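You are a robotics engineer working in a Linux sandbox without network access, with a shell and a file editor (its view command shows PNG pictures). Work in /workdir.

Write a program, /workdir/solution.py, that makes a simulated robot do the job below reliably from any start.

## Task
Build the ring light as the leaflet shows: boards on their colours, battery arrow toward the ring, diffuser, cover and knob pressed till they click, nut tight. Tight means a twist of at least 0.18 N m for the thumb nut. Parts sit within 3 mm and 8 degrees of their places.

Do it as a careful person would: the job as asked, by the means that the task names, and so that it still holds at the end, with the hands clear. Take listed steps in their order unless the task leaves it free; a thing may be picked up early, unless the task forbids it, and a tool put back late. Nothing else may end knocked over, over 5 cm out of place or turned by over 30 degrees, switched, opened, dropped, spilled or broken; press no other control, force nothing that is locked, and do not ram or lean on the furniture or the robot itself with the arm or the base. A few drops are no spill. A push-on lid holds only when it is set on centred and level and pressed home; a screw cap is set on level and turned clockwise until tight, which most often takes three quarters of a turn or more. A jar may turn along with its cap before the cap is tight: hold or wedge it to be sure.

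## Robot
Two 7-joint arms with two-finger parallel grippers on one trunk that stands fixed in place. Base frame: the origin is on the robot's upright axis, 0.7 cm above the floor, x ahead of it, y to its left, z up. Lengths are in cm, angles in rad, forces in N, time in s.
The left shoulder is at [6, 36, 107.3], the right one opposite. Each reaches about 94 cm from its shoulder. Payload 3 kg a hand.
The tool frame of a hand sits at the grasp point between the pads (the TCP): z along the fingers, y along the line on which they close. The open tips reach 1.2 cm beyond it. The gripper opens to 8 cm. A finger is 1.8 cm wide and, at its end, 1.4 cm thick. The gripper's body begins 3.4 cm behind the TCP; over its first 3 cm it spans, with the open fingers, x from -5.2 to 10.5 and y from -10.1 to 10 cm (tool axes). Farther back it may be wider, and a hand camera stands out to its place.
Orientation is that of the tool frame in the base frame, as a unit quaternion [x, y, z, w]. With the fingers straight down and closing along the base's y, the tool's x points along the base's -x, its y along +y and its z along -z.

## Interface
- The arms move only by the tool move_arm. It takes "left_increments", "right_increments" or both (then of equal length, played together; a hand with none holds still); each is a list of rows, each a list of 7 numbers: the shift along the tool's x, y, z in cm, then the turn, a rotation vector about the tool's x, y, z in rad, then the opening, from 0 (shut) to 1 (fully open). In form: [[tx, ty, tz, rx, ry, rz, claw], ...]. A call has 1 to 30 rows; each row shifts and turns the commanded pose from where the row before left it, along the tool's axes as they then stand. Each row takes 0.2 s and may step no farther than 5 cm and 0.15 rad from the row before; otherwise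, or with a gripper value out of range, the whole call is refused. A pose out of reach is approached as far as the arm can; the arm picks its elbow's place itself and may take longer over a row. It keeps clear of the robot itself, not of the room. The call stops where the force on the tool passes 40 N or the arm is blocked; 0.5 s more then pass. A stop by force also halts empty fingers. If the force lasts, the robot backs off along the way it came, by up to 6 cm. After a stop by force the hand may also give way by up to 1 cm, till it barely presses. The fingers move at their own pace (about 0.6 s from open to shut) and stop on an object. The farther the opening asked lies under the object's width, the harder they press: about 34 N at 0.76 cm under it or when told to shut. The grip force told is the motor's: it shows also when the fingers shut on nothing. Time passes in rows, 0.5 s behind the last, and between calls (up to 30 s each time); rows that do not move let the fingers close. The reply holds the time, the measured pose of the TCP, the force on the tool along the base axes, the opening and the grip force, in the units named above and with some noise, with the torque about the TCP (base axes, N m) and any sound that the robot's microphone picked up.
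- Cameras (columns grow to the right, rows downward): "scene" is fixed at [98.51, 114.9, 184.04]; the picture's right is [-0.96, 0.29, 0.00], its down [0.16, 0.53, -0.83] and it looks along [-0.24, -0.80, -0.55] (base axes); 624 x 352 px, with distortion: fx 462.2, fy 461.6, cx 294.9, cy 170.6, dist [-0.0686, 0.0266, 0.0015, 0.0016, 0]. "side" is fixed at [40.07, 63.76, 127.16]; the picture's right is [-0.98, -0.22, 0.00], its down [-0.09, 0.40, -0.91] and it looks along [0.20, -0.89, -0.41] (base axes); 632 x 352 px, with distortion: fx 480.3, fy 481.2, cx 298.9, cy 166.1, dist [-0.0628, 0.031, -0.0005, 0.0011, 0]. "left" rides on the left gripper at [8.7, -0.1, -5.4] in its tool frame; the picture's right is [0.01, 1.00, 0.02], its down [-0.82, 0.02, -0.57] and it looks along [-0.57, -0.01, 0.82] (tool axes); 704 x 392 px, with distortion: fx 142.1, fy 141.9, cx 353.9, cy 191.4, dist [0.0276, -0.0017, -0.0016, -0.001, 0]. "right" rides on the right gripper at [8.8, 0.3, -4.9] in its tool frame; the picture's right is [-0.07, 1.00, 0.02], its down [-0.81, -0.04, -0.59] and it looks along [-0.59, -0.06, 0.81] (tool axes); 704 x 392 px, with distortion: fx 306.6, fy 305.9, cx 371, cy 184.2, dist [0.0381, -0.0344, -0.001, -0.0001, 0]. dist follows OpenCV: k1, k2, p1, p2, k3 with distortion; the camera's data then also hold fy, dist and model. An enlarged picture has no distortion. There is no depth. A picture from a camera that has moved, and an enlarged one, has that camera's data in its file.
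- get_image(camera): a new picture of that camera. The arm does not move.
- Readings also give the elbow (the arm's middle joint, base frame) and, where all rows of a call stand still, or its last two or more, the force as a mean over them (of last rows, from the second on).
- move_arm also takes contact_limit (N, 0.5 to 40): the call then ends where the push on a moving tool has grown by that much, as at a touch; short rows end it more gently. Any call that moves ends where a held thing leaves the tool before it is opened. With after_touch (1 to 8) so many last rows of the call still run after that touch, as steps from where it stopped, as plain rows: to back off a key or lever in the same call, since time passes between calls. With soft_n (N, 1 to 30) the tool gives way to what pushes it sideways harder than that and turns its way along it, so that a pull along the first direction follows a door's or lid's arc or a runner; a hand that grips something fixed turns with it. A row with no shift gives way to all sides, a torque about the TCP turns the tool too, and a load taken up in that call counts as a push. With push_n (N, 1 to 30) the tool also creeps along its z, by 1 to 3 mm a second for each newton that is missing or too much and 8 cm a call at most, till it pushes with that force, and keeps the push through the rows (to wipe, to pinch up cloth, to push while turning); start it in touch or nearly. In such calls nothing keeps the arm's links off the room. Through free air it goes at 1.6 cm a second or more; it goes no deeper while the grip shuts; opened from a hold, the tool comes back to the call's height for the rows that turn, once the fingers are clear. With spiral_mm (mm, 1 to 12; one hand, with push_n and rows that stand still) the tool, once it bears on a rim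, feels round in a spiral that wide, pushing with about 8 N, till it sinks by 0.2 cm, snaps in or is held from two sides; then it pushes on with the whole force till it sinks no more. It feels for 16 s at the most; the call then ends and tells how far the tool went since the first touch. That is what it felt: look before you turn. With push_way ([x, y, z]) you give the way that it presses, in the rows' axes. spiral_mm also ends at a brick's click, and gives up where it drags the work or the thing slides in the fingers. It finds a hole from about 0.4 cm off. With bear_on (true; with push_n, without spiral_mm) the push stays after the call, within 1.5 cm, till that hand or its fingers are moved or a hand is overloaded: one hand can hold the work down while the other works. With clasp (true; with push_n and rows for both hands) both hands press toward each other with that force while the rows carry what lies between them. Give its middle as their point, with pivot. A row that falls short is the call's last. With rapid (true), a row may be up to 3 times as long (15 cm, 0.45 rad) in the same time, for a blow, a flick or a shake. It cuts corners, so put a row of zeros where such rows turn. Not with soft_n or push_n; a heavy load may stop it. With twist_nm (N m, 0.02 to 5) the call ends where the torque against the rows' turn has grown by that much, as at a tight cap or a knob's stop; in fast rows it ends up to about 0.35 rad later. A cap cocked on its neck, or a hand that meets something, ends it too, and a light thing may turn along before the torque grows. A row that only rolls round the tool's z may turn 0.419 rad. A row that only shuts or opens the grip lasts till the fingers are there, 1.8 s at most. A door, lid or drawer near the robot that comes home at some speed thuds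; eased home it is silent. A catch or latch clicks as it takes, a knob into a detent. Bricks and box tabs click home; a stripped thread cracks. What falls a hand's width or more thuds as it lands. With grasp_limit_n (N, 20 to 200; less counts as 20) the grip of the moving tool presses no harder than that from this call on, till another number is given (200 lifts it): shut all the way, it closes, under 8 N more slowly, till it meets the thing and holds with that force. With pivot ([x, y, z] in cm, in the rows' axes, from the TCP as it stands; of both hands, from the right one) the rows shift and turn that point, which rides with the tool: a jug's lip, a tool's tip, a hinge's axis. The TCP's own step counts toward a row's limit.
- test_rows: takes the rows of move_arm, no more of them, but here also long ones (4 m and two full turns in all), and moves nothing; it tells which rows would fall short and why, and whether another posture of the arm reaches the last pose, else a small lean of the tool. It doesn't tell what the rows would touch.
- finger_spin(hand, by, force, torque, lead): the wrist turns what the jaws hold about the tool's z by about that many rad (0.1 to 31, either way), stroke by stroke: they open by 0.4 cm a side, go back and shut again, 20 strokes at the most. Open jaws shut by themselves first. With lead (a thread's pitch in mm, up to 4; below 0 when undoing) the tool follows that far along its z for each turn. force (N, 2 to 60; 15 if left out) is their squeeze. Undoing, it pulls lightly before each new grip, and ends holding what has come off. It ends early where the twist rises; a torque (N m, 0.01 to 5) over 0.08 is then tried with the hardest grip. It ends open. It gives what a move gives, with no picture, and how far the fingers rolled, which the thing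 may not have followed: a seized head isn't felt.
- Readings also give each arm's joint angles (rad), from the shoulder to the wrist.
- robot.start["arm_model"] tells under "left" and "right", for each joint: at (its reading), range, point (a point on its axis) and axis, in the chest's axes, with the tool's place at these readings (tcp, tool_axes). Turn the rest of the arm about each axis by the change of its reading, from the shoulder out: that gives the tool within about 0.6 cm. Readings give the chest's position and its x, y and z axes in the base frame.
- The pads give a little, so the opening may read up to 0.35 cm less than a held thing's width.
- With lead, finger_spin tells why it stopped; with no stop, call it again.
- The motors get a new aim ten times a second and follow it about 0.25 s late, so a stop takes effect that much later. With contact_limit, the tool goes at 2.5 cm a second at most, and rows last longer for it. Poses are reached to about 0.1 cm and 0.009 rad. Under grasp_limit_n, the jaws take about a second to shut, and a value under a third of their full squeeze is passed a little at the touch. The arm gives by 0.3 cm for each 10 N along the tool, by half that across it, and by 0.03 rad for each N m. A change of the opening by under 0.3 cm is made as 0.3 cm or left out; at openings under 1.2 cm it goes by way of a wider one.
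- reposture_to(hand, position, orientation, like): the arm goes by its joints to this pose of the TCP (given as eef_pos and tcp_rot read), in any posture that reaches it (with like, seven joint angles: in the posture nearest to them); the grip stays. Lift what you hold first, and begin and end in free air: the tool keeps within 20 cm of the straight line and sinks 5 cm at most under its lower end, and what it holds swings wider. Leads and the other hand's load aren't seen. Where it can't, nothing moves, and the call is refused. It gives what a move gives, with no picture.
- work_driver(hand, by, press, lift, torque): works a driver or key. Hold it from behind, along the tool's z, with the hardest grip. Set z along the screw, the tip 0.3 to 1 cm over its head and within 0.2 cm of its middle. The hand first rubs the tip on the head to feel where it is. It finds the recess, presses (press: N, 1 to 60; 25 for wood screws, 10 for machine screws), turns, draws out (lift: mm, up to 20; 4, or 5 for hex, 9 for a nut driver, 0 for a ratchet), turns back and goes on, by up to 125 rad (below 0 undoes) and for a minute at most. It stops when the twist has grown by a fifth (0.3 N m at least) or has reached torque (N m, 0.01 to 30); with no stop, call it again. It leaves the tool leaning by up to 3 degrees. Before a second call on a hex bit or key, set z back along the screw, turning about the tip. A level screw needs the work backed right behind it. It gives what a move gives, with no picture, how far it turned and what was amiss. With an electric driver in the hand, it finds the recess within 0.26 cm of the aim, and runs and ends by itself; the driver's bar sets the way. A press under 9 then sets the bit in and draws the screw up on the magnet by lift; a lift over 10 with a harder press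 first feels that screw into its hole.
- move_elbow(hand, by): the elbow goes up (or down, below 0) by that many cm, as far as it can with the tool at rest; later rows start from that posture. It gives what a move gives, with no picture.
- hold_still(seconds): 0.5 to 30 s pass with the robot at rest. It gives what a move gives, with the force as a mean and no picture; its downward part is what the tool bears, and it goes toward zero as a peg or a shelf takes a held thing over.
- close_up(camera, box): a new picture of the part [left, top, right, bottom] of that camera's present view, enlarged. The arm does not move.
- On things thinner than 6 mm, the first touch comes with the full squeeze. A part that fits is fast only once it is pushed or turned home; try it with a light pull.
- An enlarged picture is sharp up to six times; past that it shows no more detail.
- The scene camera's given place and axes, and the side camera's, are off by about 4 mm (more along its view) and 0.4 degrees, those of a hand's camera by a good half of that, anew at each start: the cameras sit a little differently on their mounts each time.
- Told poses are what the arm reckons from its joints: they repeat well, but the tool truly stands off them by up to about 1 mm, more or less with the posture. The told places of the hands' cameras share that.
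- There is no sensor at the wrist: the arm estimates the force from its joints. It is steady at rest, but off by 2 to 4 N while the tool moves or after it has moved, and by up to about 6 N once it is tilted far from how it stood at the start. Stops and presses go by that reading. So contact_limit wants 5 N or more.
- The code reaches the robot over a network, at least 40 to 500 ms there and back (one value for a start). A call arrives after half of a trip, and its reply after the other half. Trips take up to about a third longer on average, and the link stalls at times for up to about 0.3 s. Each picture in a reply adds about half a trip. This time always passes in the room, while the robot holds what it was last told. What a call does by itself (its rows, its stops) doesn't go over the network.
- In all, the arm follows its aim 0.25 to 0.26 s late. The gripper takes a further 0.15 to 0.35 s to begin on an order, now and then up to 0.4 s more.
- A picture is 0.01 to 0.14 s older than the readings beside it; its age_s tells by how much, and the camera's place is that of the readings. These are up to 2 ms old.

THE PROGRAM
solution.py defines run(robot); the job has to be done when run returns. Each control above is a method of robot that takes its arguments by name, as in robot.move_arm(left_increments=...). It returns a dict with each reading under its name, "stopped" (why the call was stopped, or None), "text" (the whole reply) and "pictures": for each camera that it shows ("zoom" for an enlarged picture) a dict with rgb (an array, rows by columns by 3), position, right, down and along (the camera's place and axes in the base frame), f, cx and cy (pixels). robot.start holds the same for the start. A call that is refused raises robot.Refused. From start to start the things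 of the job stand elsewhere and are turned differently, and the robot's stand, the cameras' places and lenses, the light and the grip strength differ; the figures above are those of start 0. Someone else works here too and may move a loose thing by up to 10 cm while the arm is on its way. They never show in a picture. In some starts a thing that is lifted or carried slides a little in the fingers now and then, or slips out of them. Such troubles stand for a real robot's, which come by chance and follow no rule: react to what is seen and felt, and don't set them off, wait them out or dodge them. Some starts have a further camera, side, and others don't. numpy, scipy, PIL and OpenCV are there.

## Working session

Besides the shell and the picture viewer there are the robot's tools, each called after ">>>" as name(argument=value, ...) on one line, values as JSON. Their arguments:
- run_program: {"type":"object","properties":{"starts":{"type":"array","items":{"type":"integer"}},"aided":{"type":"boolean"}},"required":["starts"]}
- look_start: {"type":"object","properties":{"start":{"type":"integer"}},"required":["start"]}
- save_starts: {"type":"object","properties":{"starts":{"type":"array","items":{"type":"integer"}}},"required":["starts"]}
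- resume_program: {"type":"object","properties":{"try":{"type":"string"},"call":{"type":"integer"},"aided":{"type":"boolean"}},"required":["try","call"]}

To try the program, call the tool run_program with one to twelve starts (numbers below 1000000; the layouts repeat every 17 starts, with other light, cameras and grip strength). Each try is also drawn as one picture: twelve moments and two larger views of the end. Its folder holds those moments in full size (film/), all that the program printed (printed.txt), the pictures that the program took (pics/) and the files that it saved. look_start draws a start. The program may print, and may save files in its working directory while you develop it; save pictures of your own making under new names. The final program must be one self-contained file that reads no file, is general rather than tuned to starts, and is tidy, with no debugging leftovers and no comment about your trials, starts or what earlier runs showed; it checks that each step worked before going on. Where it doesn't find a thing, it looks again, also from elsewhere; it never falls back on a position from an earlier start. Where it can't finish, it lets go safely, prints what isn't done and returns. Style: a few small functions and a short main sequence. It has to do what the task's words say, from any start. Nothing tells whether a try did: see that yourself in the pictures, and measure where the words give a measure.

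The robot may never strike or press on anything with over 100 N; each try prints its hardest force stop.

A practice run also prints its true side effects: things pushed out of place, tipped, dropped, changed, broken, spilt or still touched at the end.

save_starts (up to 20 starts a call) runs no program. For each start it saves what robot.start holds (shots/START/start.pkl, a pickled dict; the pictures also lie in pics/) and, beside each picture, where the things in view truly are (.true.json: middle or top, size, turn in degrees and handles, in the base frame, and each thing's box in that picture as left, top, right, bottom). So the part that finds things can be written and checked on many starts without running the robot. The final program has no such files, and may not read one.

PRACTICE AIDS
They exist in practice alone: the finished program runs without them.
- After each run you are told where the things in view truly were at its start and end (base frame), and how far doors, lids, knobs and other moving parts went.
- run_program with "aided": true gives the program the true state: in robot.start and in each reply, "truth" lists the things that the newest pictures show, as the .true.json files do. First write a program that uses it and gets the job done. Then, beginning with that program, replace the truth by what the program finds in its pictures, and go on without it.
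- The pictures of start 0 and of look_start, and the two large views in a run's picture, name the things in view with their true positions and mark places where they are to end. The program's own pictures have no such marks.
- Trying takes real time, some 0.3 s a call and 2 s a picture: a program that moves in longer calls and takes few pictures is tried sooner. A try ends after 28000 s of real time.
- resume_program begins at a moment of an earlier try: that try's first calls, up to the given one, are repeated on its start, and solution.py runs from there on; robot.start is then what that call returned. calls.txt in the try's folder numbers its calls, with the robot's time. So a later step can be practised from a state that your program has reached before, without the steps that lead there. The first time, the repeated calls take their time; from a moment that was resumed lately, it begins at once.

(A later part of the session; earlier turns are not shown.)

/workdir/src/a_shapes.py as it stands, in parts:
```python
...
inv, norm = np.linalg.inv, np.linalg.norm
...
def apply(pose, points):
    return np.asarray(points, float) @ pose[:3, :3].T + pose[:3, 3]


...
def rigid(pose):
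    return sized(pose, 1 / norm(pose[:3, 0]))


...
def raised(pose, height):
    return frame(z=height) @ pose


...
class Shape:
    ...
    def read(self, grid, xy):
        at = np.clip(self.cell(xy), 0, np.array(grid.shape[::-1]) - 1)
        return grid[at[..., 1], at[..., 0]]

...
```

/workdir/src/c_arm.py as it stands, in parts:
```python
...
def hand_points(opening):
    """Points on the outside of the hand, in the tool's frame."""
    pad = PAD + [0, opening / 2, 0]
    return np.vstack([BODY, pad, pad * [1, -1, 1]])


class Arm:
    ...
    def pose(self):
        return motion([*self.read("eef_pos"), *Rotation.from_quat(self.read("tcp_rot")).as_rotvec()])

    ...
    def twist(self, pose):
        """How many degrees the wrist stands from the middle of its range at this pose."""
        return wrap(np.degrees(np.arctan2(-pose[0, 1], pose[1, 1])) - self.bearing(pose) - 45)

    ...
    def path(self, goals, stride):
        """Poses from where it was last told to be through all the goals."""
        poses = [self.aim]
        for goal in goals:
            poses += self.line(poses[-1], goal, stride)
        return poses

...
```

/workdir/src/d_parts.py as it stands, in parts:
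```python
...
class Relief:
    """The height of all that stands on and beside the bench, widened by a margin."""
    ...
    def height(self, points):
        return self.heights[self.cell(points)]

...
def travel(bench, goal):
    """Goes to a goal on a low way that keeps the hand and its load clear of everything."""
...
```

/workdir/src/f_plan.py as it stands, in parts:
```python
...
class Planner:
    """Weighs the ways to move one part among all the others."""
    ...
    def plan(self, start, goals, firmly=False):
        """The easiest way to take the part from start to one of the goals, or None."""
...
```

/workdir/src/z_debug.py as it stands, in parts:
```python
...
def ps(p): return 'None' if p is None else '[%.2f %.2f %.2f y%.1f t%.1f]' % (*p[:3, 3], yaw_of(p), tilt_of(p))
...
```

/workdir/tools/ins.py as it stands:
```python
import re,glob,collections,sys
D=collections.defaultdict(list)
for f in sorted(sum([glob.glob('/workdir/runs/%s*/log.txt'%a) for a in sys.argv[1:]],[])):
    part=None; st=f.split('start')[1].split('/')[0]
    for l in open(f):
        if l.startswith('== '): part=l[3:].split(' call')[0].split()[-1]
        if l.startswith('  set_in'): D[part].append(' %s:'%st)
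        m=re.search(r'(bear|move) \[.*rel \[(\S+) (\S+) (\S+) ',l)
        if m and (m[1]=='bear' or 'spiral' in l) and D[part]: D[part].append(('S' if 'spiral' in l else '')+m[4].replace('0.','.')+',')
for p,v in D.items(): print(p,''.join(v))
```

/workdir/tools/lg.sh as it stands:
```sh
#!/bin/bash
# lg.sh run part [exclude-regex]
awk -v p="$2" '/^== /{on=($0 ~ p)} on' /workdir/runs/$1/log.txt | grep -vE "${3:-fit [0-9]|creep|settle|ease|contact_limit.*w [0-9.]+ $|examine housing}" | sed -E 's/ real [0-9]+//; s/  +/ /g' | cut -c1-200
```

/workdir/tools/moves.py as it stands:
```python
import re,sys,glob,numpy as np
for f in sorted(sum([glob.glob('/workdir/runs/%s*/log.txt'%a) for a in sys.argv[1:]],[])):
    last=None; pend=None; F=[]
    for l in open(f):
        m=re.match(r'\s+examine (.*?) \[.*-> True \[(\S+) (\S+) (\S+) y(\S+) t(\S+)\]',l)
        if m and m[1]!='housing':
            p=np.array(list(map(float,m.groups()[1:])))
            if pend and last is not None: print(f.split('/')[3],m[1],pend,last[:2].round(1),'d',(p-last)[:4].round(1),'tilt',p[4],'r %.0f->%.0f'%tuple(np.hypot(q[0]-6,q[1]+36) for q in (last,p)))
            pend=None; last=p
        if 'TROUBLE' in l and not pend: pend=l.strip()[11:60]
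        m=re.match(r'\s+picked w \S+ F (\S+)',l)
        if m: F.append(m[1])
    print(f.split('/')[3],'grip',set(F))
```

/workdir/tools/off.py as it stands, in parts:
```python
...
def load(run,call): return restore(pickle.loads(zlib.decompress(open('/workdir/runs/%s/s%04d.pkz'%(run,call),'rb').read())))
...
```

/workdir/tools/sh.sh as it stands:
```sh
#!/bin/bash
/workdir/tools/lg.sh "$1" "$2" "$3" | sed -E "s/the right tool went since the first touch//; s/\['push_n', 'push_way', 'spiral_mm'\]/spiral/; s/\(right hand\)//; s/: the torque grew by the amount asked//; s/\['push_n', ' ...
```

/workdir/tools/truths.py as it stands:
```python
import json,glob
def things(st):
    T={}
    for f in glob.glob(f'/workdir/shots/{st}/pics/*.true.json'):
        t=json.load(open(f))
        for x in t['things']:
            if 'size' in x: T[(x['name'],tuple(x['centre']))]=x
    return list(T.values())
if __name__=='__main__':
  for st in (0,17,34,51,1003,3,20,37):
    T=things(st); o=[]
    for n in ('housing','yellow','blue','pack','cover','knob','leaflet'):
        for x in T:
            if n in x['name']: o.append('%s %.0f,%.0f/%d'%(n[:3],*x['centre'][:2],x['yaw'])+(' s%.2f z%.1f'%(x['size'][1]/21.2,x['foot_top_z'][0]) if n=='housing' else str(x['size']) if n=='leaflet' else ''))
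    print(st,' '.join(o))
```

```bash
cd /workdir; python3 tools/ins.py 023; python3 tools/moves.py 023
```

```text
board  170:-.01, 170:.06, 170:.11, 170:.08, 171:.01, 171:-.00, 171:.02, 171:.10, 172:.02, 172:.10, 172:.12, 172:.06, 173:.08, 173:.10, 173:.06, 173:.12, 174:.08, 174:-.03, 174:.02, 174:.02, 175:-.01, 175:-.04, 175:.06, 175:-.03, 176:.10, 176:1.03,1.02,.99,1.00,.99,1.00,.98,1.00,S.34,.34, 176:.14, 176:.04, 178:.12, 178:.59, 178:.09, 178:.08, 179:-.03, 179:.07, 179:.10, 179:.04, 180:-.00, 180:.15, 180:.00, 180:.40,
diffuser  170:.01, 171:-.01, 172:.01, 173:.10, 174:.04, 175:-.03, 176:.07, 178:.14, 179:-.00, 180:.01,
battery  170:.17, 171:.28, 172:.33, 173:.34, 174:-.02, 175:.25, 176:.27, 178:.33, 179:.18, 180:.28,
cover  170: 170:.88,.93,.83,.89,.89,.92,.05, 171:.16, 172:.07, 173:.14, 174:.06, 175:.77,.08, 176:.16, 178:.85,.17, 179:.82,.05, 180:.12,
cradle  170:-.03, 171:-.04, 172:-.01, 173:.01, 174:-.01, 175:-.06, 176:.02, 178:.00, 179: 179:-.04, 180:-.01,
nut  170:.72, 171:.49, 172:.55, 173:.77, 174:.63, 175:.47, 176:.51, 178:.60, 179:.53, 180:.48,
knob  170:.11, 171:.09, 172:.07, 173:.17, 174:.12, 175:.10, 176: 176:.17, 178:.14, 179: 179:.72,.05, 180:.05,
023_start170 cover track the housing is no longer where it was [ 72.4 -52.5] d [-10.   10.3   0.5  -1.7] tilt 13.4 r 68->57
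023_start170 grip {'34', '35'}
023_start171 grip {'42', '41'}
023_start172 grip {'40', '39'}
023_start173 blue board track the blue board is no longer where it was [ 54.9 -55. ] d [ 8.8 -1.1  0.  -0.8] tilt 0.0 r 52->61
023_start173 grip {'40', '39', '41'}
023_start174 battery track the battery is no longer where it was [ 60.4 -42.9] d [ 1.8 -6.5  0.   5.1] tilt 0.0 r 55->58
023_start174 grip {'34', '35'}
023_start175 grip {'28'}
023_start176 yellow board track the yellow board is no longer where it was [ 78.8 -46.6] d [  2.2   5.6   0.  357. ] tilt 0.0 r 74->75
023_start176 knob set_in stopped in row 5 (right hand): the force o [ 86.6 -34.3] d [ 0.   2.   0.  16.2] tilt 0.0 r 81->81
023_start176 grip {'37'}
023_start178 grip {'33', '34'}
023_start179 blue board track the blue board is no longer where it was [ 68.7 -47.9] d [4.  4.6 0.  1.8] tilt 0.0 r 64->67
023_start179 cradle set_in stopped in row 15 (right hand): the held t [59.9 -0.6] d [10.  -8.3  2.  21.6] tilt 18.4 r 64->69
023_start179 knob set_in stopped in row 11 (right hand): the held t [ 84.5 -35.4] d [-5.5  2.2  0.3  1.9] tilt 23.8 r 78->73
023_start179 knob track the knob is no longer where it was [ 79.  -33.2] d [-0.1 -0.   0.   0.8] tilt 27.8 r 73->73
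023_start179 grip {'36', '35'}
023_start180 grip {'28', '29'}
```

```bash
cd /workdir && tools/sh.sh 023_start176 knob; echo; tools/sh.sh 023_start179 knob 'fit '
```

```text
== knob
 ex knob True [86.56 -34.34 76.23 y-0.0 t0.0]
 seat_taken None [4.10 10.74 -1.40 y92.1 t0.0]
 pick knob pitch -18 w 2.13 open 3.33 h 1.86 twist -31 stretch 67.0
 picked w 2.01 F 37
 set_in twist 38 stretch 61.8
 move 1 F [0.2 0.1 0.3] tcp [ 84.08 -33.37 79.23] tw -16 Mz 0.13 w 1.80 stops so far: 1, the hardest at 40 N | stopped in row 5 : the force on the tool passed its limit a
 TROUBLE in set_in stopped in row 5 : the force on the tool passed its limit at 40 N (the reading
 free_hand w 1.80
 set_down [85.00 -32.50 76.23 y16.2 t0.0]
 TROUBLE in check_grip the knob has slipped
 bear [6] 3 F [-3.2 0.6 5.4] tcp [ 84.85 -32.58 78.9 ] tw -16 Mz 0.24 w 0.00 stops so far: 1, the hardest at 40 N
 ex knob True [86.57 -32.38 76.23 y16.2 t0.0]
 seat_taken None [2.10 10.69 -1.40 y108.3 t0.0]
 pick knob pitch -18 w 2.13 open 3.33 h 1.86 twist -31 stretch 67.0
 move ['contact_limit'] 1 F [ 0.8 -0.9 1.1] tcp [ 86.37 -32.46 78.09] tw -31 Mz 0.16 w 3.35 stops so far: 1, the hardest at 40 N
 picked w 2.01 F 37
 set_in twist 38 stretch 61.7
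 bear [8] 7 F [-3.9 -2. 7. ] rel [-0.01 -0.03 0.17 y-0.0 t0.1] stops so far: 1, the hardest at 40 N
 ex knob True [76.35 -29.99 77.72 y87.8 t0.1]
 seat_taken 0 [0.02 0.02 0.14 y179.8 t0.1]
 press_home
 bear [12] 4 F [-2.8 -0.6 11. ] tcp [ 76.42 -29.97 80.49] tw 38 Mz 0.19 w 0.00 stops so far: 1, the hardest at 40 N
 bear [18] 3 F [-6.1 -1.1 18.3] tcp [ 76.46 -29.96 80.48] tw 38 Mz 0.19 w 0.00 stops so far: 1, the hardest at 40 N
 move 1 F [-4.3 -1.1 20.5] tcp [ 76.43 -29.98 80.39] tw 38 Mz 0.27 w 0.00 heard: snap | stops so far: 1, the hardest at 40 N
 bear [24] 3 F [-5. -1.3 23.9] tcp [ 76.46 -29.98 80.39] tw 38 Mz 0.26 w 0.00 stops so far: 1, the hardest at 40 N
END

== knob
 ex housing True [72.16 -11.11 75.84 y-81.6 t0.0]
 ex knob True [84.46 -35.40 75.84 y0.0 t0.0]
 seat_taken None [5.09 8.76 -1.40 y81.6 t0.0]
 pick knob pitch -10 w 2.16 open 3.36 h 1.78 twist -30 stretch 67.1
 settle 5 [-0.12 -0.04 0.09]
 move ['contact_limit'] 1 F [ 0.2 0.9 -1.3] tcp [ 84.26 -35.44 77.64] tw -31 Mz 0.03 w 3.42 
 picked w 2.04 F 35
 set_in twist 50 stretch 61.4
 move 1 F [1.3 1.7 0.1] rel [-0.49 -1.36 1.92 y-12.7 t0.4] stopped in row 11 : the held thing left the tool
 TROUBLE in set_in stopped in row 11 : the held thing left the tool; the commanded pose is now th
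 free_hand w 0.00
 ex housing True [72.15 -11.10 75.84 y-81.6 t0.0]
 ex knob False [76.51 -32.35 79.14 y70.7 t0.4]
 survey 0
 stock knob[78.84 -33.45 75.72 y-0.0 t0.0]
 ex knob False [78.84 -33.45 75.72 y-0.0 t0.0]
 ex knob False [78.84 -33.45 75.72 y-0.0 t0.0]
 ex knob False [78.84 -33.45 75.72 y-0.0 t0.0]
 ex knob False [78.84 -33.45 75.72 y-0.0 t0.0]
 survey -18
 stock knob[78.84 -33.45 75.72 y-0.0 t0.0]
 ex knob False [78.84 -33.45 75.72 y-0.0 t0.0]
 ex knob False [78.84 -33.45 75.72 y-0.0 t0.0]
 ex knob False [78.84 -33.45 75.72 y-0.0 t0.0]
 ex knob False [78.84 -33.45 75.72 y-0.0 t0.0]
 survey 12
 stock knob[78.84 -33.45 75.72 y-0.0 t0.0]
 ex knob False [78.84 -33.45 75.72 y-0.0 t0.0]
 ex knob False [78.84 -33.45 75.72 y-0.0 t0.0]
 ex knob False [78.84 -33.45 75.72 y-0.0 t0.0]
 ex knob False [78.84 -33.45 75.72 y-0.0 t0.0]
 free_hand w 7.98
 ex housing True [72.18 -11.08 75.84 y-81.6 t0.0]
 ex knob True [78.99 -33.16 76.18 y1.9 t23.8]
 seat_taken None [2.05 3.56 -1.05 y83.5 t23.8]
 pick knob pitch -18 w 2.16 open 3.36 h 1.86 twist -34 stretch 66.8
 settle 6 [ 0.23 -1.06 0.1 ]
 move ['contact_limit'] 1 F [ 1.8 1.1 -0.2] tcp [ 79.6 -33.49 77.9 ] tw -34 Mz 0.10 w 3.36 
 TROUBLE in track the knob is no longer where it was
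 TROUBLE in pick the knob is no longer where it was
 free_hand w 2.04
 ex housing True [72.17 -11.08 75.84 y-81.5 t0.0]
 ex knob True [78.92 -33.17 76.22 y2.7 t27.8]
 seat_taken None [2.05 3.49 -1.01 y84.2 t27.8]
 pick knob pitch -18 w 2.16 open 3.36 h 1.86 twist -46 stretch 68.9
 settle 2 [-0.08 -0.3 0.1 ]
 move ['contact_limit'] 1 F [-0.1 -2.4 0.9] tcp [ 79.61 -33.21 77.97] tw -46 Mz 0.20 w 3.33 
 picked w 2.07 F 35
 set_in twist 50 stretch 62.0
 settle 2 [-0.03 0.02 0. ]
 bear [8] 4 F [-4.6 1.3 7. ] rel [0.13 -0.01 0.72 y0.3 t0.1] 
 ease 1 F [-0.1 1.1 -1.1] rel [0.12 -0.00 0.58 y0.1 t0.2] 
 settle 6 [ 0.51 -0.26 0.18]
 bear [8] 7 F [-2.6 2.7 8.2] rel [0.08 0.09 0.05 y0.1 t0.2] 
 ease 2 F [0.7 2.6 0.5] rel [0.07 0.09 0.11 y0.1 t0.3] 
 ex housing True [72.16 -11.11 75.84 y-81.7 t0.0]
 ex knob True [75.16 -31.78 77.22 y98.7 t0.3]
 seat_taken 0 [0.05 -0.01 0.01 y-179.6 t0.3]
 press_home
 settle 6 [-0.66 0.32 -1.07]
 bear [12] 4 F [-4. -2.2 11.2] tcp [ 75.26 -31.82 80.16] tw -40 Mz 0.00 w 0.00 
 bear [18] 2 F [-4.9 -2.2 17.8] tcp [ 75.26 -31.82 80.15] tw -40 Mz 0.00 w 0.00 
 move 1 F [-6.5 -3.2 22. ] tcp [ 75.24 -31.85 80.04] tw -40 Mz 0.12 w 0.00 heard: snap
 bear [24] 3 F [-7.8 -3.2 23.8] tcp [ 75.25 -31.84 80.04] tw -40 Mz 0.12 w 0.00 
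 ease 4 F [ 0.4 -0.5 0.3] tcp [ 74.98 -31.86 80.05] tw -40 Mz 0.06 w 0.00 
END
```

```bash
cd /workdir && cat tools/lg.sh; ls runs/023_start176 | head -20; ls runs/023_start176/* | wc -l; grep -n "== knob" -A22 runs/023_start176/log.txt runs/023_start176/*/log.txt 2>/dev/null | cut -c1-230
```

```text
#!/bin/bash
# lg.sh run part [exclude-regex]
awk -v p="$2" '/^== /{on=($0 ~ p)} on' /workdir/runs/$1/log.txt | grep -vE "${3:-fit [0-9]|creep|settle|ease|contact_limit.*w [0-9.]+ $|examine housing}" | sed -E 's/ real [0-9]+//; s/  +/ /g' | cut -c1-200
calls.txt
f001.jpg
f002.jpg
f003.jpg
f004.jpg
f005.jpg
f006.jpg
f007.jpg
f008.jpg
f009.jpg
f010.jpg
f011.jpg
f012.jpg
f013.jpg
f014.jpg
f015.jpg
f016.jpg
f017.jpg
f018.jpg
f019.jpg
896
runs/023_start176/log.txt:612:== knob call 913 t=1326 real 2178
runs/023_start176/log.txt-613-      fit 343 examine v2 dof4 q0.85 n3798 mm [ 0.7 -1.   0.4] deg [0.  0.  5.1]
runs/023_start176/log.txt-614-  examine housing [77.19 -9.41 76.23 y-97.2 t0.0] -> True [77.08 -9.47 76.23 y-92.1 t0.0] call 917 t=1335 real 2185
runs/023_start176/log.txt-615-      fit 344 examine v2 dof3 q0.77 n426 mm [ 2.1 -0.3  0.4] deg [ 0.  0. -0.]
runs/023_start176/log.txt-616-      fit 345 examine v2 dof3 q0.77 n426 mm [ 2.1 -0.3  0.4] deg [ 0.  0. -0.]
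runs/023_start176/log.txt-617-      fit 346 examine v2 dof3 q0.77 n426 mm [-0. -0.  0.] deg [ 0.  0. -0.]
runs/023_start176/log.txt-618-      fit 347 examine v2 dof5 q0.77 n426 mm [ 1.8 -0.5  0.4] deg [-0.5  1.1 -0. ]
runs/023_start176/log.txt-619-      fit 348 examine v2 dof5 q0.77 n424 mm [-0.2 -0.   0. ] deg [-0.1  0.6 -0. ]
runs/023_start176/log.txt-620-  examine knob [86.36 -34.31 76.17 y-0.0 t0.0] -> True [86.56 -34.34 76.23 y-0.0 t0.0] call 921 t=1343 real 2193
runs/023_start176/log.txt-621-  seat_taken None [4.10 10.74 -1.40 y92.1 t0.0]
runs/023_start176/log.txt-622-  pick knob pitch -18 w 2.13 open 3.33 h 1.86 twist -31 stretch 67.0 call 921 t=1343 real 2193
runs/023_start176/log.txt-623-      fit 349 track v1 dof2 q0.72 n212 mm [-0.2 -0.1 -0. ] deg [ 0. -0. -0.]
runs/023_start176/log.txt-624-      fit 350 track v1 dof2 q0.72 n212 mm [-0.2 -0.1 -0. ] deg [ 0. -0. -0.]
runs/023_start176/log.txt-625-      fit 351 track v1 dof2 q0.72 n212 mm [-0. -0. -0.] deg [ 0. -0. -0.]
runs/023_start176/log.txt-626-      fit 352 track v1 dof2 q0.85 n185 mm [-0.2  0.1 -0. ] deg [ 0. -0. -0.]
runs/023_start176/log.txt-627-      fit 353 track v1 dof2 q0.85 n185 mm [-0.2  0.1 -0. ] deg [ 0. -0. -0.]
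runs/023_start176/log.txt-628-      fit 354 track v2 dof2 q0.78 n397 mm [ 0.1 -0.1 -0. ] deg [ 0. -0.  0.]
runs/023_start176/log.txt-629-    settle 5 [ 0.19  0.12 -0.19]
runs/023_start176/log.txt-630-    move [] ['contact_limit'] 1 F [0.3 0.4 2.2] tcp [ 86.36 -34.42  78.09] tw -31 Mz 0.09 w 3.35 
runs/023_start176/log.txt-631-      fit 355 track v1 dof2 q0.90 n141 mm [ 0.1 -0.9 -0. ] deg [ 0. -0. -0.]
runs/023_start176/log.txt-632-      fit 356 track v1 dof2 q0.90 n140 mm [ 0.1 -0.9 -0. ] deg [ 0. -0. -0.]
runs/023_start176/log.txt-633-      fit 357 track v1 dof2 q0.90 n141 mm [-0. -0.  0.] deg [ 0. -0. -0.]
runs/023_start176/log.txt-634-  picked w 2.01 F 37
```

```bash
cd /workdir && cat tools/off.py tools/mont.py
```

```text
# offline access to program + debug layer
import os,sys,glob; sys.path.insert(0,'/workdir/tools'); os.makedirs('/tmp/off',exist_ok=True); os.chdir('/tmp/off')
exec(''.join(open(f).read() for f in sorted(glob.glob('/workdir/src/[a-h]_*.py'))+['/workdir/src/z_debug.py']))
from mont import mont
import json
def load(run,call): return restore(pickle.loads(zlib.decompress(open('/workdir/runs/%s/s%04d.pkz'%(run,call),'rb').read())))
def from_log(run):
    L=open('/workdir/runs/%s/log.txt'%run).read().split('\n'); g=lambda k:[l for l in L if l.startswith('  '+k)][0]
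    P=lambda l:[frame(*map(float,m)) for m in re.findall(r'\[(\S+) (\S+) (\S+) y(\S+) t',l)]
    class R: start=pickle.load(open('/workdir/shots/%d/start.pkl'%(int(run.split('start')[1])%17),'rb'))
    b=Bench(R,kit()); s=b.scale=float(g('cal').split(' s ')[1].split()[0]); b.housing.pose=sized(P(g('cal'))[0],s); b.level=b.housing.pose[2,3]
    b.easel.pose=P(g('easel'))[0]; b.counter=float(g('easel').split('counter')[1].split()[0])
    for p,q in zip(b.loose,P(g('stock'))): q[2,3]=b.level; p.pose=sized(q,s)
    for i,t in ((0,90),(2,0)): b.loose[i].seats=b.loose[i+1].seats=[frame(yaw=t+k)@frame(POCKET,0,FLOOR) for k in (0,180)]
    loc=apply(inv(b.easel.pose),np.insert(CHART,2,0,axis=2)); b.mat=(abs(loc[...,1])<39)&(loc[...,0]>-33)&(loc[...,0]<18)
    return b
def picture(run,n):
    f=glob.glob('/workdir/runs/%s/pics/%03d_zoom.png'%(run,n))[0]; d=json.load(open(f[:-3]+'json')); d['rgb']=cv2.imread(f)[...,::-1]; return d
from truths import things
def truth_pose(t,s):
    p=frame(*t['centre'][:2],t['foot_top_z'][0],t['yaw'])
    if 'housing' in t['name']: p=p@frame(-6.3*s)
    if 'light board' in t['name']: p=p@frame(0,.95*s,0,90)
    return sized(p,s)
NAMES={'yellow board':'yellow light board','blue board':'blue light board','battery':'battery pack','cradle':'phone cradle','cover':'battery cover','diffuser':'diffuser ring','nut':'thumb nut','knob':'dimmer knob'}
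def zooms(run): return sorted(int(os.path.basename(f).split('_')[0]) for f in glob.glob('/workdir/runs/%s/pics/*_zoom.png'%run))
def surveyed(run):
    b=from_log(run); l=[l for l in open('/workdir/runs/%s/log.txt'%run) if l.startswith('  cal')][0]
    b.mount=motion(eval(l.split('mount')[1])); views=[]
    for n in zooms(run)[:5]:
        p=picture(run,n); views.append(View(p,b.mount,hand_solids(camera_pose(p)@inv(b.arm.camera),8)))
    G['tag']='take_stock'; G['calls']=0; find_surroundings(b,views); return b,views
def zoom_calls(run): return [int(l.split()[0]) for l in open('/workdir/runs/%s/calls.txt'%run) if l.strip().endswith('close_up')]
import sys, cv2, numpy as np
def mont(files,out,cols=3,w=660):
    ims=[]
    for f in files:
        im=cv2.imread(f) if isinstance(f,str) else f
        if im is None: im=np.zeros((352,624,3),np.uint8)
        im=cv2.resize(im,(w,int(im.shape[0]*w/im.shape[1])),interpolation=cv2.INTER_AREA if w<im.shape[1] else cv2.INTER_CUBIC)
        if isinstance(f,str): cv2.putText(im,f[-40:],(3,14),0,0.45,(0,255,255),1)
        ims.append(im)
    h=max(i.shape[0] for i in ims)
    ims=[np.pad(i,((0,h-i.shape[0]),(0,0),(0,0))) for i in ims]
    while len(ims)%cols: ims.append(np.zeros_like(ims[0]))
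    cv2.imwrite(out,np.vstack([np.hstack(ims[i:i+cols]) for i in range(0,len(ims),cols)]))
if __name__=='__main__':
    mont(sys.argv[4:],sys.argv[1],int(sys.argv[2]),int(sys.argv[3]))
```

```bash
cd /workdir && sed -n 634,650p runs/023_start176/log.txt | cut -c1-260; sed -n 930,950p runs/023_start176/calls.txt | cut -c1-260; ls runs/023_start176/*.pkz | tail; ls runs/023_start176/film
```

```text
  picked w 2.01 F 37
  set_in twist 38 stretch 61.8 call 933 t=1358 real 2204
    move [] [] 1 F [0.2 0.1 0.3] tcp [ 84.08 -33.37  79.23] tw -16 Mz 0.13 w 1.80 stops so far: 1, the hardest at 40 N | stopped in row 5 (right hand): the force on the tool passed its limit at 40 N (the readings are from after the 
  TROUBLE in set_in stopped in row 5 (right hand): the force on the tool passed its limit at 40 N (the reading
  free_hand w 1.80 call 935 t=1361 real 2207
  set_down [85.00 -32.50 76.23 y16.2 t0.0] call 935 t=1361 real 2207
      fit 358 check_grip v1 dof0 q0.05 n42 mm [ 0. -0.  0.] deg [ 0.  0. -0.]
      fit 359 check_grip v1 dof4 q0.00 n37 mm [ 0. -0.  0.] deg [ 0.  0. -0.]
      fit 360 check_grip v1 dof4 q0.00 n0 mm [ 0. -0. -0.] deg [-0.  0.  0.]
      fit 361 check_grip v1 dof4 q0.00 n0 mm [ 0. -0. -0.] deg [-0.  0.  0.]
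  TROUBLE in check_grip the knob has slipped
    bear [6] [] 3 F [-3.2  0.6  5.4] tcp [ 84.85 -32.58  78.9 ] tw -16 Mz 0.24 w 0.00 stops so far: 1, the hardest at 40 N
    ease [] [] 1 F [ 1.3 -0.2  1.8] tcp [ 84.82 -32.58  78.91] tw -16 Mz 0.26 w 0.00 stops so far: 1, the hardest at 40 N
      fit 362 examine v2 dof4 q0.85 n3793 mm [-0.1 -0.1  0.2] deg [ 0.  0. -0.]
  examine housing [77.08 -9.47 76.23 y-92.1 t0.0] -> True [77.07 -9.45 76.23 y-92.1 t0.0] call 951 t=1381 real 2240
      fit 363 examine v2 dof3 q0.44 n424 mm [11.6 -4.6 -2.8] deg [ 0. -0. -0.]
      fit 364 examine v2 dof3 q0.53 n424 mm [14.3 -3.8 -6.1] deg [ 0. -0. -0.]
930 1355.2 s move_arm
931 1356.4 s move_arm
932 1357.7 s move_arm
933 1357.8 s close_up
934 1359.2 s move_arm
935 1360.8 s move_arm
936 1362.3 s move_arm
937 1363.6 s move_arm
938 1364.4 s move_arm
939 1364.6 s close_up
940 1365.7 s move_arm
941 1366.6 s move_arm
942 1367.5 s move_arm
943 1368.3 s move_arm
944 1369.2 s move_arm
945 1370.1 s move_arm
946 1371.8 s move_arm
947 1373.4 s move_arm
948 1377.6 s move_arm
949 1377.7 s close_up
950 1381.2 s move_arm
runs/023_start176/s0652.pkz
runs/023_start176/s0660.pkz
runs/023_start176/s0664.pkz
runs/023_start176/s0699.pkz
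runs/023_start176/s0909.pkz
runs/023_start176/s0917.pkz
runs/023_start176/s0921.pkz
runs/023_start176/s0951.pkz
runs/023_start176/s0956.pkz
runs/023_start176/s1000.pkz
00_0s.png
01_55s.png
02_123s.png
03_177s.png
04_246s.png
05_340s.png
06_521s.png
07_727s.png
08_894s.png
09_1047s.png
10_1294s.png
11_1477s.png
```

```bash
cd /workdir && python3 tools/mont.py /tmp/m.png 3 600 runs/023_start176/f348.jpg runs/023_start176/f351.jpg runs/023_start176/f357.jpg runs/023_start176/f358.jpg runs/023_start176/f362.jpg runs/023_start176/f366.jpg
```

```text
(no output)
```

View /tmp/m.png

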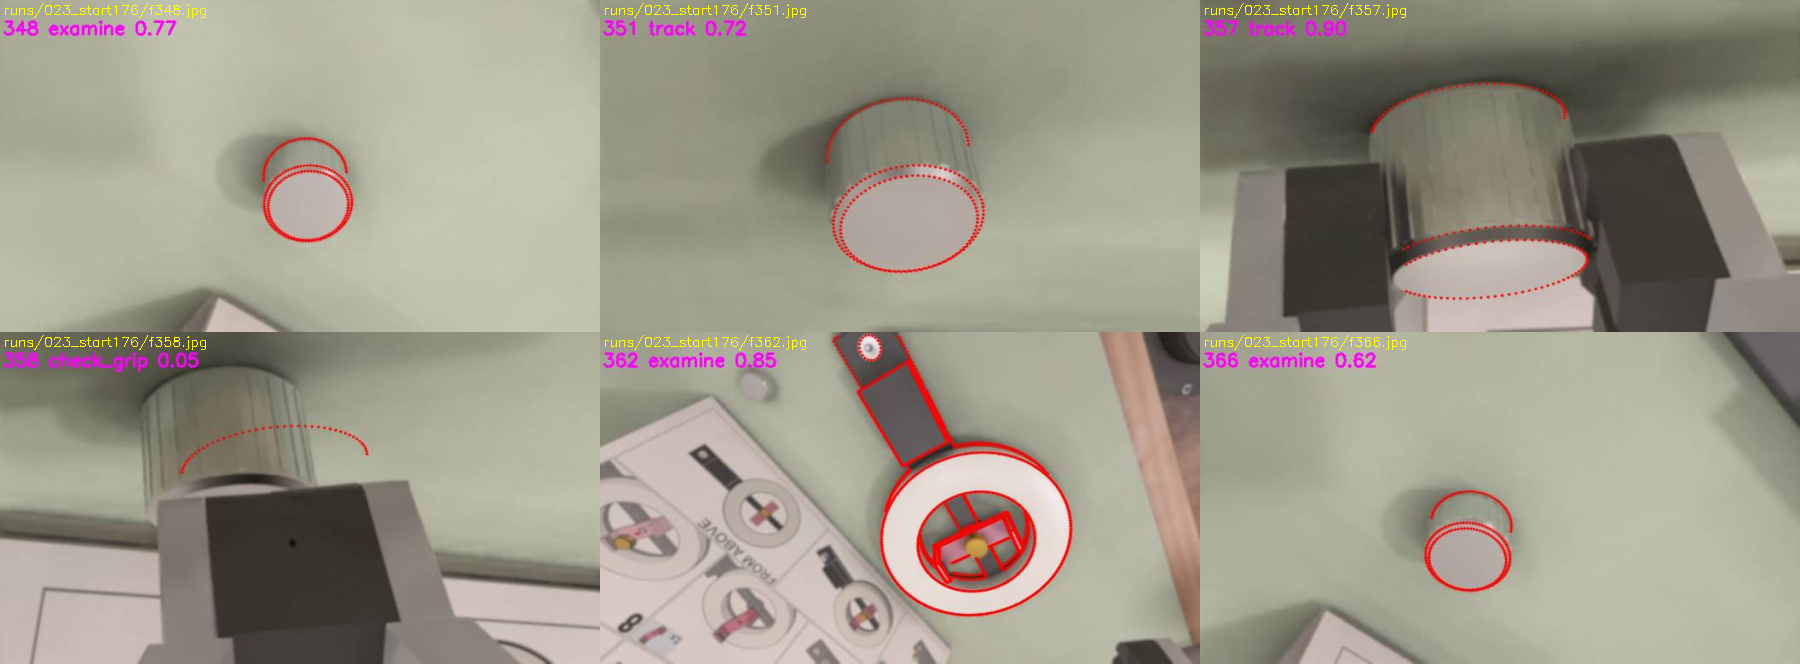

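View /workdir/runs/023_start176/film.png

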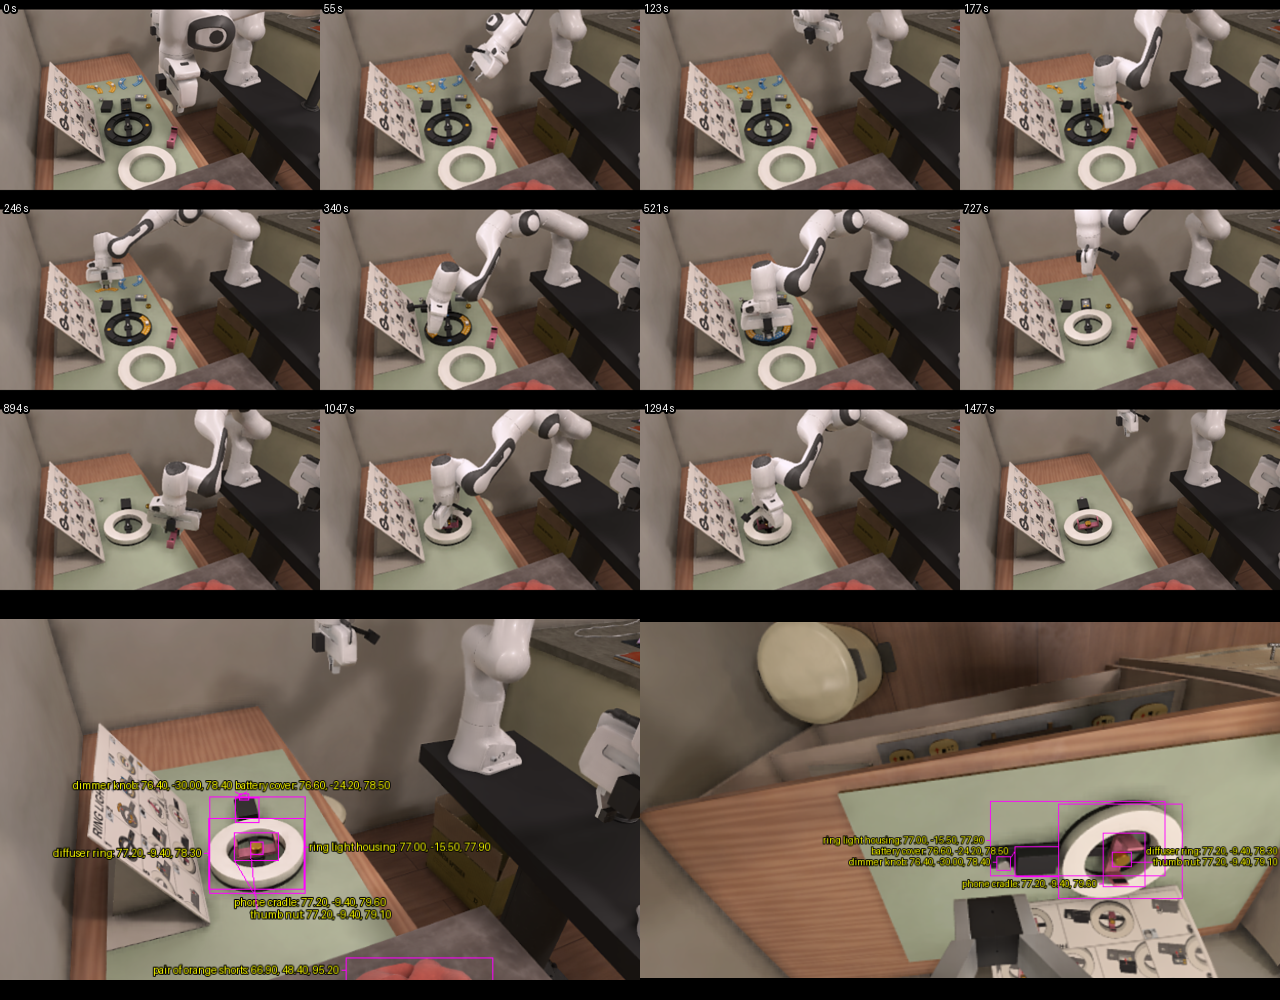

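```bash
cd /workdir && cat > tools/t11.py <<'E'
exec(open('/workdir/tools/off.py').read())
run='023_start176'; b=load(run,921); a=b.arm; p=b.loose[0]
print('easel',ps(b.easel.pose),'level',b.level,'scale',b.scale)
for t in things(6):
    if 'leaf' in t['name'] or 'easel' in t['name']: print(t)
pl=Planner(b,p).plan(p.pose,[b.housing.pose@s for s in p.seats],True)
tool=rigid(p.pose)@pl.grasp.tool
def setpose(T,w): a.reading={'right_eef_pos':T[:3,3],'right_tcp_rot':Rotation.from_matrix(T[:3,:3]).as_quat(),'right_gripper_width':w}
setpose(tool,2.0); a.aim=tool; a.opening=0; b.held=p; b.grip=inv(tool)@p.pose
rel=Relief(b,0.0,p)
def reach(*g,stride=4):
    P=a.path(g,stride)
    for i,q in enumerate(P[1:]):
        pts=apply(q,hand_points(2)); gp=pts[:,2]-rel.height(pts); k=gp.argmin(); e=apply(inv(b.easel.pose),pts)
        d=np.hypot(np.maximum(abs(e[:,1])-20.15,0),np.maximum((e[:,2]-1.4*e[:,0])/1.72,0)); j=d.argmin()
        print(i+1,q[:3,3],'tw %.0f'%a.twist(q),'gap %.2f'%gp[k],hand_points(2)[k],'knob',(q@b.grip)[:3,3],'easel d %.2f'%d[j],hand_points(2)[j],e[j])
    a.aim=P[-1]; print()
a.reach=reach
travel(b,raised(pl.goal@inv(b.grip),2.8*b.scale))
E
python3 tools/t11.py; grep -n "stopped in row 5" runs/023_start176/*.txt | head -3; ls runs/023_start176/pics | tail -30 | tr '\n' ' '
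```

```text
easel [89.64 -13.51 76.45 y2.7 t0.0] level 76.22686165621305 scale 0.9682946930605196
1 [ 86.41 -34.38  79.13] tw -31 gap 1.46 [0.92 1.   1.22] knob [ 86.56 -34.34  77.28] easel d 3.52 [-0.92 -1.    1.22] [ -2.75 -21.41   1.81]

1 [ 86.41 -34.38  79.13] tw -31 gap 1.46 [0.92 1.   1.22] knob [ 86.56 -34.34  77.28] easel d 3.52 [-0.92 -1.    1.22] [ -2.75 -21.41   1.81]
2 [ 85.4  -33.95  79.13] tw -24 gap 1.46 [0.92 1.   1.22] knob [ 85.55 -33.9   77.28] easel d 4.04 [-0.92 -1.71  1.22] [ -3.43 -21.42   1.81]
3 [ 84.39 -33.53  79.13] tw -17 gap 1.46 [0.92 1.   1.22] knob [ 84.53 -33.45  77.28] easel d 4.44 [-0.92 -2.42  1.22] [ -3.96 -21.35   1.81]
4 [ 83.38 -33.11  79.13] tw -10 gap 1.46 [0.92 1.   1.22] knob [ 83.51 -33.01  77.28] easel d 4.95 [-0.92 -2.42  1.22] [ -4.76 -20.59   1.81]
5 [ 82.37 -32.68  79.69] tw -3 gap 2.02 [0.92 1.   1.22] knob [ 82.48 -32.57  77.83] easel d 5.94 [-0.92 -2.42  1.22] [ -5.61 -19.8    2.36]
6 [ 81.36 -32.26  80.25] tw 4 gap 2.57 [0.92 1.   1.22] knob [ 81.46 -32.14  78.39] easel d 6.18 [ -2.6  -10.5   -3.25] [ -0.27 -24.16   7.69]
7 [ 80.35 -31.83  81.05] tw 11 gap 2.41 [0.92 1.71 1.22] knob [ 80.43 -31.7   79.19] easel d 5.92 [ -2.6  -10.5   -3.25] [ -0.6  -22.52   8.49]
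8 [ 79.34 -31.41  81.05] tw 17 gap 2.41 [0.92 1.   1.22] knob [ 79.4  -31.27  79.19] easel d 5.85 [ -2.6  -10.5   -3.25] [ -1.08 -20.8    8.49]
9 [ 78.33 -30.98  81.46] tw 24 gap 1.69 [0.18 2.06 1.22] knob [ 78.38 -30.84  79.6 ] easel d 6.57 [ -2.6  -10.5   -3.25] [ -1.72 -19.03   8.9 ]
10 [ 77.32 -30.56  81.46] tw 31 gap 1.69 [0.18 1.   1.22] knob [ 77.35 -30.41  79.6 ] easel d 7.17 [  0.65 -10.5   -3.25] [ -3.17 -20.25   7.9 ]
11 [ 76.31 -30.14  81.46] tw 38 gap 2.82 [0.92 1.   1.22] knob [ 76.32 -29.98  79.6 ] easel d 7.43 [  2.6  -10.5   -3.25] [ -3.91 -20.33   7.29]
12 [ 76.31 -30.14  81.46] tw 38 gap 2.82 [0.92 1.   1.22] knob [ 76.32 -29.98  79.6 ] easel d 7.43 [  2.6  -10.5   -3.25] [ -3.91 -20.33   7.29]

1 [ 76.31 -30.14  82.15] tw 38 gap 3.51 [0.92 1.   1.22] knob [ 76.32 -29.98  80.29] easel d 7.83 [  2.6  -10.5   -3.25] [ -3.91 -20.33   7.99]

runs/023_start176/log.txt:564:    move [] ['push_n', 'twist_nm'] 1 F [ 1.2 -1.3  2.2] tcp [77.34 -9.39 80.84] tw 101 Mz 0.25 w 2.39 stopped in row 5 (right hand): the torque grew by the amount asked ('using', -97.0, 76.3) ('b nut', 120.0, 78.8)
runs/023_start176/log.txt:636:    move [] [] 1 F [0.2 0.1 0.3] tcp [ 84.08 -33.37  79.23] tw -16 Mz 0.13 w 1.80 stops so far: 1, the hardest at 40 N | stopped in row 5 (right hand): the force on the tool passed its limit at 40 N (the readings are from after the 
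runs/023_start176/log.txt:637:  TROUBLE in set_in stopped in row 5 (right hand): the force on the tool passed its limit at 40 N (the reading
905_right.json 905_right.png 919_right.json 919_right.png 934_right.json 934_right.png 948_right.json 948_right.png 960_right.json 960_right.png 968_zoom.json 968_zoom.png 970_zoom.json 970_zoom.png 972_zoom.json 972_zoom.png 974_zoom.json 974_zoom.png 976_zoom.json 976_zoom.png 978_zoom.json 978_zoom.png 980_zoom.json 980_zoom.png 982_zoom.json 982_zoom.png 990_zoom.json 990_zoom.png 997_zoom.json 997_zoom.png 
```

```bash
cd /workdir && tools/lg.sh 023_start179 knob 'zzz' | grep -E "fit|examine" | sed -n 15,125p | cut -c1-120 | awk '/fit/{printf "%s:%s:%s ", $2,$5,$6; next}{print "\n   " $0}'
```

```text
    examine housing [72.16 -11.11 75.84 y-81.6 t0.0] -> True [72.15 -11.10 75.84 y-81.6 t0.0] call 897 t=1578
407:dof3:q0.23 408:dof3:q0.25 409:dof3:q0.25 410:dof5:q0.35 411:dof5:q0.34 
    examine knob [76.51 -32.35 79.14 y70.7 t0.4] -> False [76.51 -32.35 79.14 y70.7 t0.4] call 901 t=1587
412:dof3:q0.19 
    examine knob [89.00 -32.50 77.04 y0.0 t0.0] -> False [78.84 -33.45 75.72 y-0.0 t0.0] call 915 t=1616
413:dof3:q0.15 
    examine knob [88.75 -29.00 77.04 y0.0 t0.0] -> False [78.84 -33.45 75.72 y-0.0 t0.0] call 919 t=1625
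414:dof3:q0.18 
    examine knob [86.50 3.50 78.24 y0.0 t0.0] -> False [78.84 -33.45 75.72 y-0.0 t0.0] call 923 t=1634
415:dof3:q0.18 
    examine knob [88.25 -20.50 77.04 y0.0 t0.0] -> False [78.84 -33.45 75.72 y-0.0 t0.0] call 927 t=1643
416:dof3:q0.17 
    examine knob [86.75 3.75 78.24 y0.0 t0.0] -> False [78.84 -33.45 75.72 y-0.0 t0.0] call 941 t=1674
417:dof3:q0.14 
    examine knob [88.75 -32.75 78.24 y0.0 t0.0] -> False [78.84 -33.45 75.72 y-0.0 t0.0] call 945 t=1684
418:dof3:q0.20 
    examine knob [87.25 -7.25 78.24 y0.0 t0.0] -> False [78.84 -33.45 75.72 y-0.0 t0.0] call 949 t=1692
419:dof3:q0.19 
    examine knob [76.00 -7.50 78.24 y0.0 t0.0] -> False [78.84 -33.45 75.72 y-0.0 t0.0] call 953 t=1701
420:dof3:q0.19 
    examine knob [89.00 -32.50 77.04 y0.0 t0.0] -> False [78.84 -33.45 75.72 y-0.0 t0.0] call 967 t=1728
421:dof3:q0.15 
    examine knob [86.75 4.75 77.04 y0.0 t0.0] -> False [78.84 -33.45 75.72 y-0.0 t0.0] call 971 t=1736
422:dof3:q0.19 
    examine knob [76.00 -7.75 78.24 y0.0 t0.0] -> False [78.84 -33.45 75.72 y-0.0 t0.0] call 975 t=1746
423:dof3:q0.17 
    examine knob [88.75 -29.00 77.04 y0.0 t0.0] -> False [78.84 -33.45 75.72 y-0.0 t0.0] call 979 t=1755
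424:dof4:q0.90 
    examine housing [72.15 -11.10 75.84 y-81.6 t0.0] -> True [72.18 -11.08 75.84 y-81.6 t0.0] call 985 t=1766
425:dof3:q0.41 426:dof3:q0.41 427:dof3:q0.41 428:dof5:q0.61 429:dof5:q0.60 
    examine knob [78.84 -33.45 75.72 y-0.0 t0.0] -> True [78.99 -33.16 76.18 y1.9 t23.8] call 989 t=1775
430:dof2:q0.69 431:dof2:q0.69 432:dof2:q0.69 433:dof2:q0.48 434:dof2:q0.48 435:dof2:q0.47 436:dof2:q0.35 437:dof2:q0.36 438:dof4:q0.90 
    examine housing [72.18 -11.08 75.84 y-81.6 t0.0] -> True [72.17 -11.08 75.84 y-81.5 t0.0] call 1008 t=1805
439:dof3:q0.51 440:dof3:q0.50 441:dof3:q0.50 442:dof5:q0.84 443:dof5:q0.84 
    examine knob [79.08 -33.14 76.15 y1.9 t23.8] -> True [78.92 -33.17 76.22 y2.7 t27.8] call 1012 t=1814
444:dof2:q0.88 445:dof2:q0.88 446:dof2:q0.88 447:dof2:q0.91 448:dof2:q0.91 449:dof2:q0.86 450:dof2:q0.96 451:dof2:q0.95 452:dof2:q0.95 453:dof0:q0.40 454:dof4:q0.96 455:dof4:q0.97 456:dof4:q0.96 457:dof3:q0.91 458:dof3:q0.90 459:dof3:q0.90 460:dof0:q0.51 461:dof4:q0.96 462:dof4:q0.96 463:dof4:q0.96 464:dof3:q0.87 465:dof3:q0.87 466:dof3:q0.89 467:dof4:q0.90 
    examine housing [72.08 -11.30 75.84 y-81.4 t0.0] -> True [72.16 -11.11 75.84 y-81.7 t0.0] call 1060 t=1880
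468:dof3:q0.81 469:dof3:q0.81 470:dof3:q0.81 471:dof5:q0.83 472:dof5:q0.83 
    examine knob [75.11 -31.84 77.32 y98.7 t0.3] -> True [75.16 -31.78 77.22 y98.7 t0.3] call 1064 t=1889
```

```bash
cd /workdir && for s in 170 171 172 173 174 175 176 178 179 180; do echo "-- $s"; grep "twist_nm" runs/023_start$s/log.txt | tail -5 | sed -E "s/.*tw (-?[0-9]+) Mz (\S+) w \S+ (stopped in row [0-9]+)?.*\('using', ([^,]*),.*'b nut', ([^,]*), ([^)]*).*/tw\1 M\2 \3 H\4 N\5 z\6/; s/stopped in row /r/" | tr '\n' '|'; echo; done; grep -h -o "heard: [a-z ,]*" runs/023_start*/log.txt | sort | uniq -c
```

```text
-- 170
tw74 M-0.11 r9 H-98.0 N120.0 z77.0|tw128 M-0.18 r3 H-98.0 N115.0 z77.0|tw126 M-0.02 r3 H-98.0 N113.0 z77.0|tw124 M-0.08 r3 H-98.0 N111.0 z77.0|tw112 M0.27  H-98.0 N111.0 z77.0|
-- 171
tw85 M-0.35 r7 H-81.0 N-136.0 z77.2|tw135 M-0.09 r2 H-81.0 N-138.0 z77.2|tw133 M-0.09 r2 H-81.0 N-138.0 z77.2|tw112 M-0.25 r5 H-81.0 N-139.0 z77.2|tw112 M0.13  H-81.0 N-139.0 z77.2|
-- 172
tw19 M0.13 r17 H-100.0 N-176.0 z77.0|tw135 M0.14 r2 H-100.0 N-176.0 z77.0|tw134 M0.13 r2 H-100.0 N-176.0 z77.0|tw135 M0.10 r2 H-100.0 N-176.0 z77.0|tw111 M0.12  H-100.0 N-176.0 z77.0|
-- 173
tw33 M-0.22 r14 H-93.0 N-1.0 z76.9|tw132 M-0.16 r2 H-90.0 N-5.0 z76.9|tw132 M-0.08 r2 H-89.0 N-5.0 z76.9|tw132 M-0.03 r2 H-89.0 N-5.0 z76.9|tw112 M0.16  H-89.0 N-5.0 z76.9|
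-- 174
tw-75 M0.13 r28 H-84.0 N-14.0 z76.9|tw119 M0.34 r4 H-81.0 N-16.0 z76.9|tw119 M-0.13 r3 H-81.0 N-16.0 z76.9|tw120 M0.07 r3 H-80.0 N-15.0 z76.9|tw112 M0.33  H-80.0 N-15.0 z76.9|
-- 175
tw-67 M0.12 r27 H-91.0 N127.0 z76.9|tw126 M0.09 r3 H-90.0 N126.0 z76.9|tw122 M0.17 r3 H-87.0 N124.0 z76.9|tw106 M0.07 r6 H-83.0 N119.0 z76.9|tw111 M0.18  H-83.0 N119.0 z76.9|
-- 176
tw-80 M0.11 r28 H-97.0 N-179.0 z78.4|tw130 M0.19 r3 H-94.0 N-179.0 z78.4|tw129 M0.09 r3 H-93.0 N179.0 z78.4|tw129 M0.13 r3 H-92.0 N180.0 z78.4|tw111 M0.36  H-92.0 N179.0 z78.4|
-- 178
tw-53 M-0.17 r26 H-73.0 N175.0 z78.1|tw120 M-0.02 r4 H-73.0 N170.0 z78.1|tw121 M-0.17 r3 H-72.0 N170.0 z78.1|tw118 M0.01 r4 H-72.0 N168.0 z78.1|tw112 M0.05  H-72.0 N167.0 z78.1|
-- 179
tw63 M-0.08 r11 H-82.0 N-96.0 z78.0|tw122 M-0.18 r4 H-82.0 N-97.0 z78.0|tw128 M0.00 r3 H-82.0 N-94.0 z78.0|tw124 M-0.18 r3 H-82.0 N-96.0 z78.0|tw117 M-0.04 r3 H-82.0 N-99.0 z78.0|
-- 180
tw34 M-0.15 r15 H-76.0 N86.0 z78.4|tw118 M-0.19 r4 H-76.0 N81.0 z78.4|tw124 M-0.18 r3 H-76.0 N84.0 z78.4|tw119 M-0.09 r3 H-76.0 N83.0 z78.4|tw112 M0.24  H-76.0 N82.0 z78.4|
     32 heard: snap
      1 heard: snap 
```

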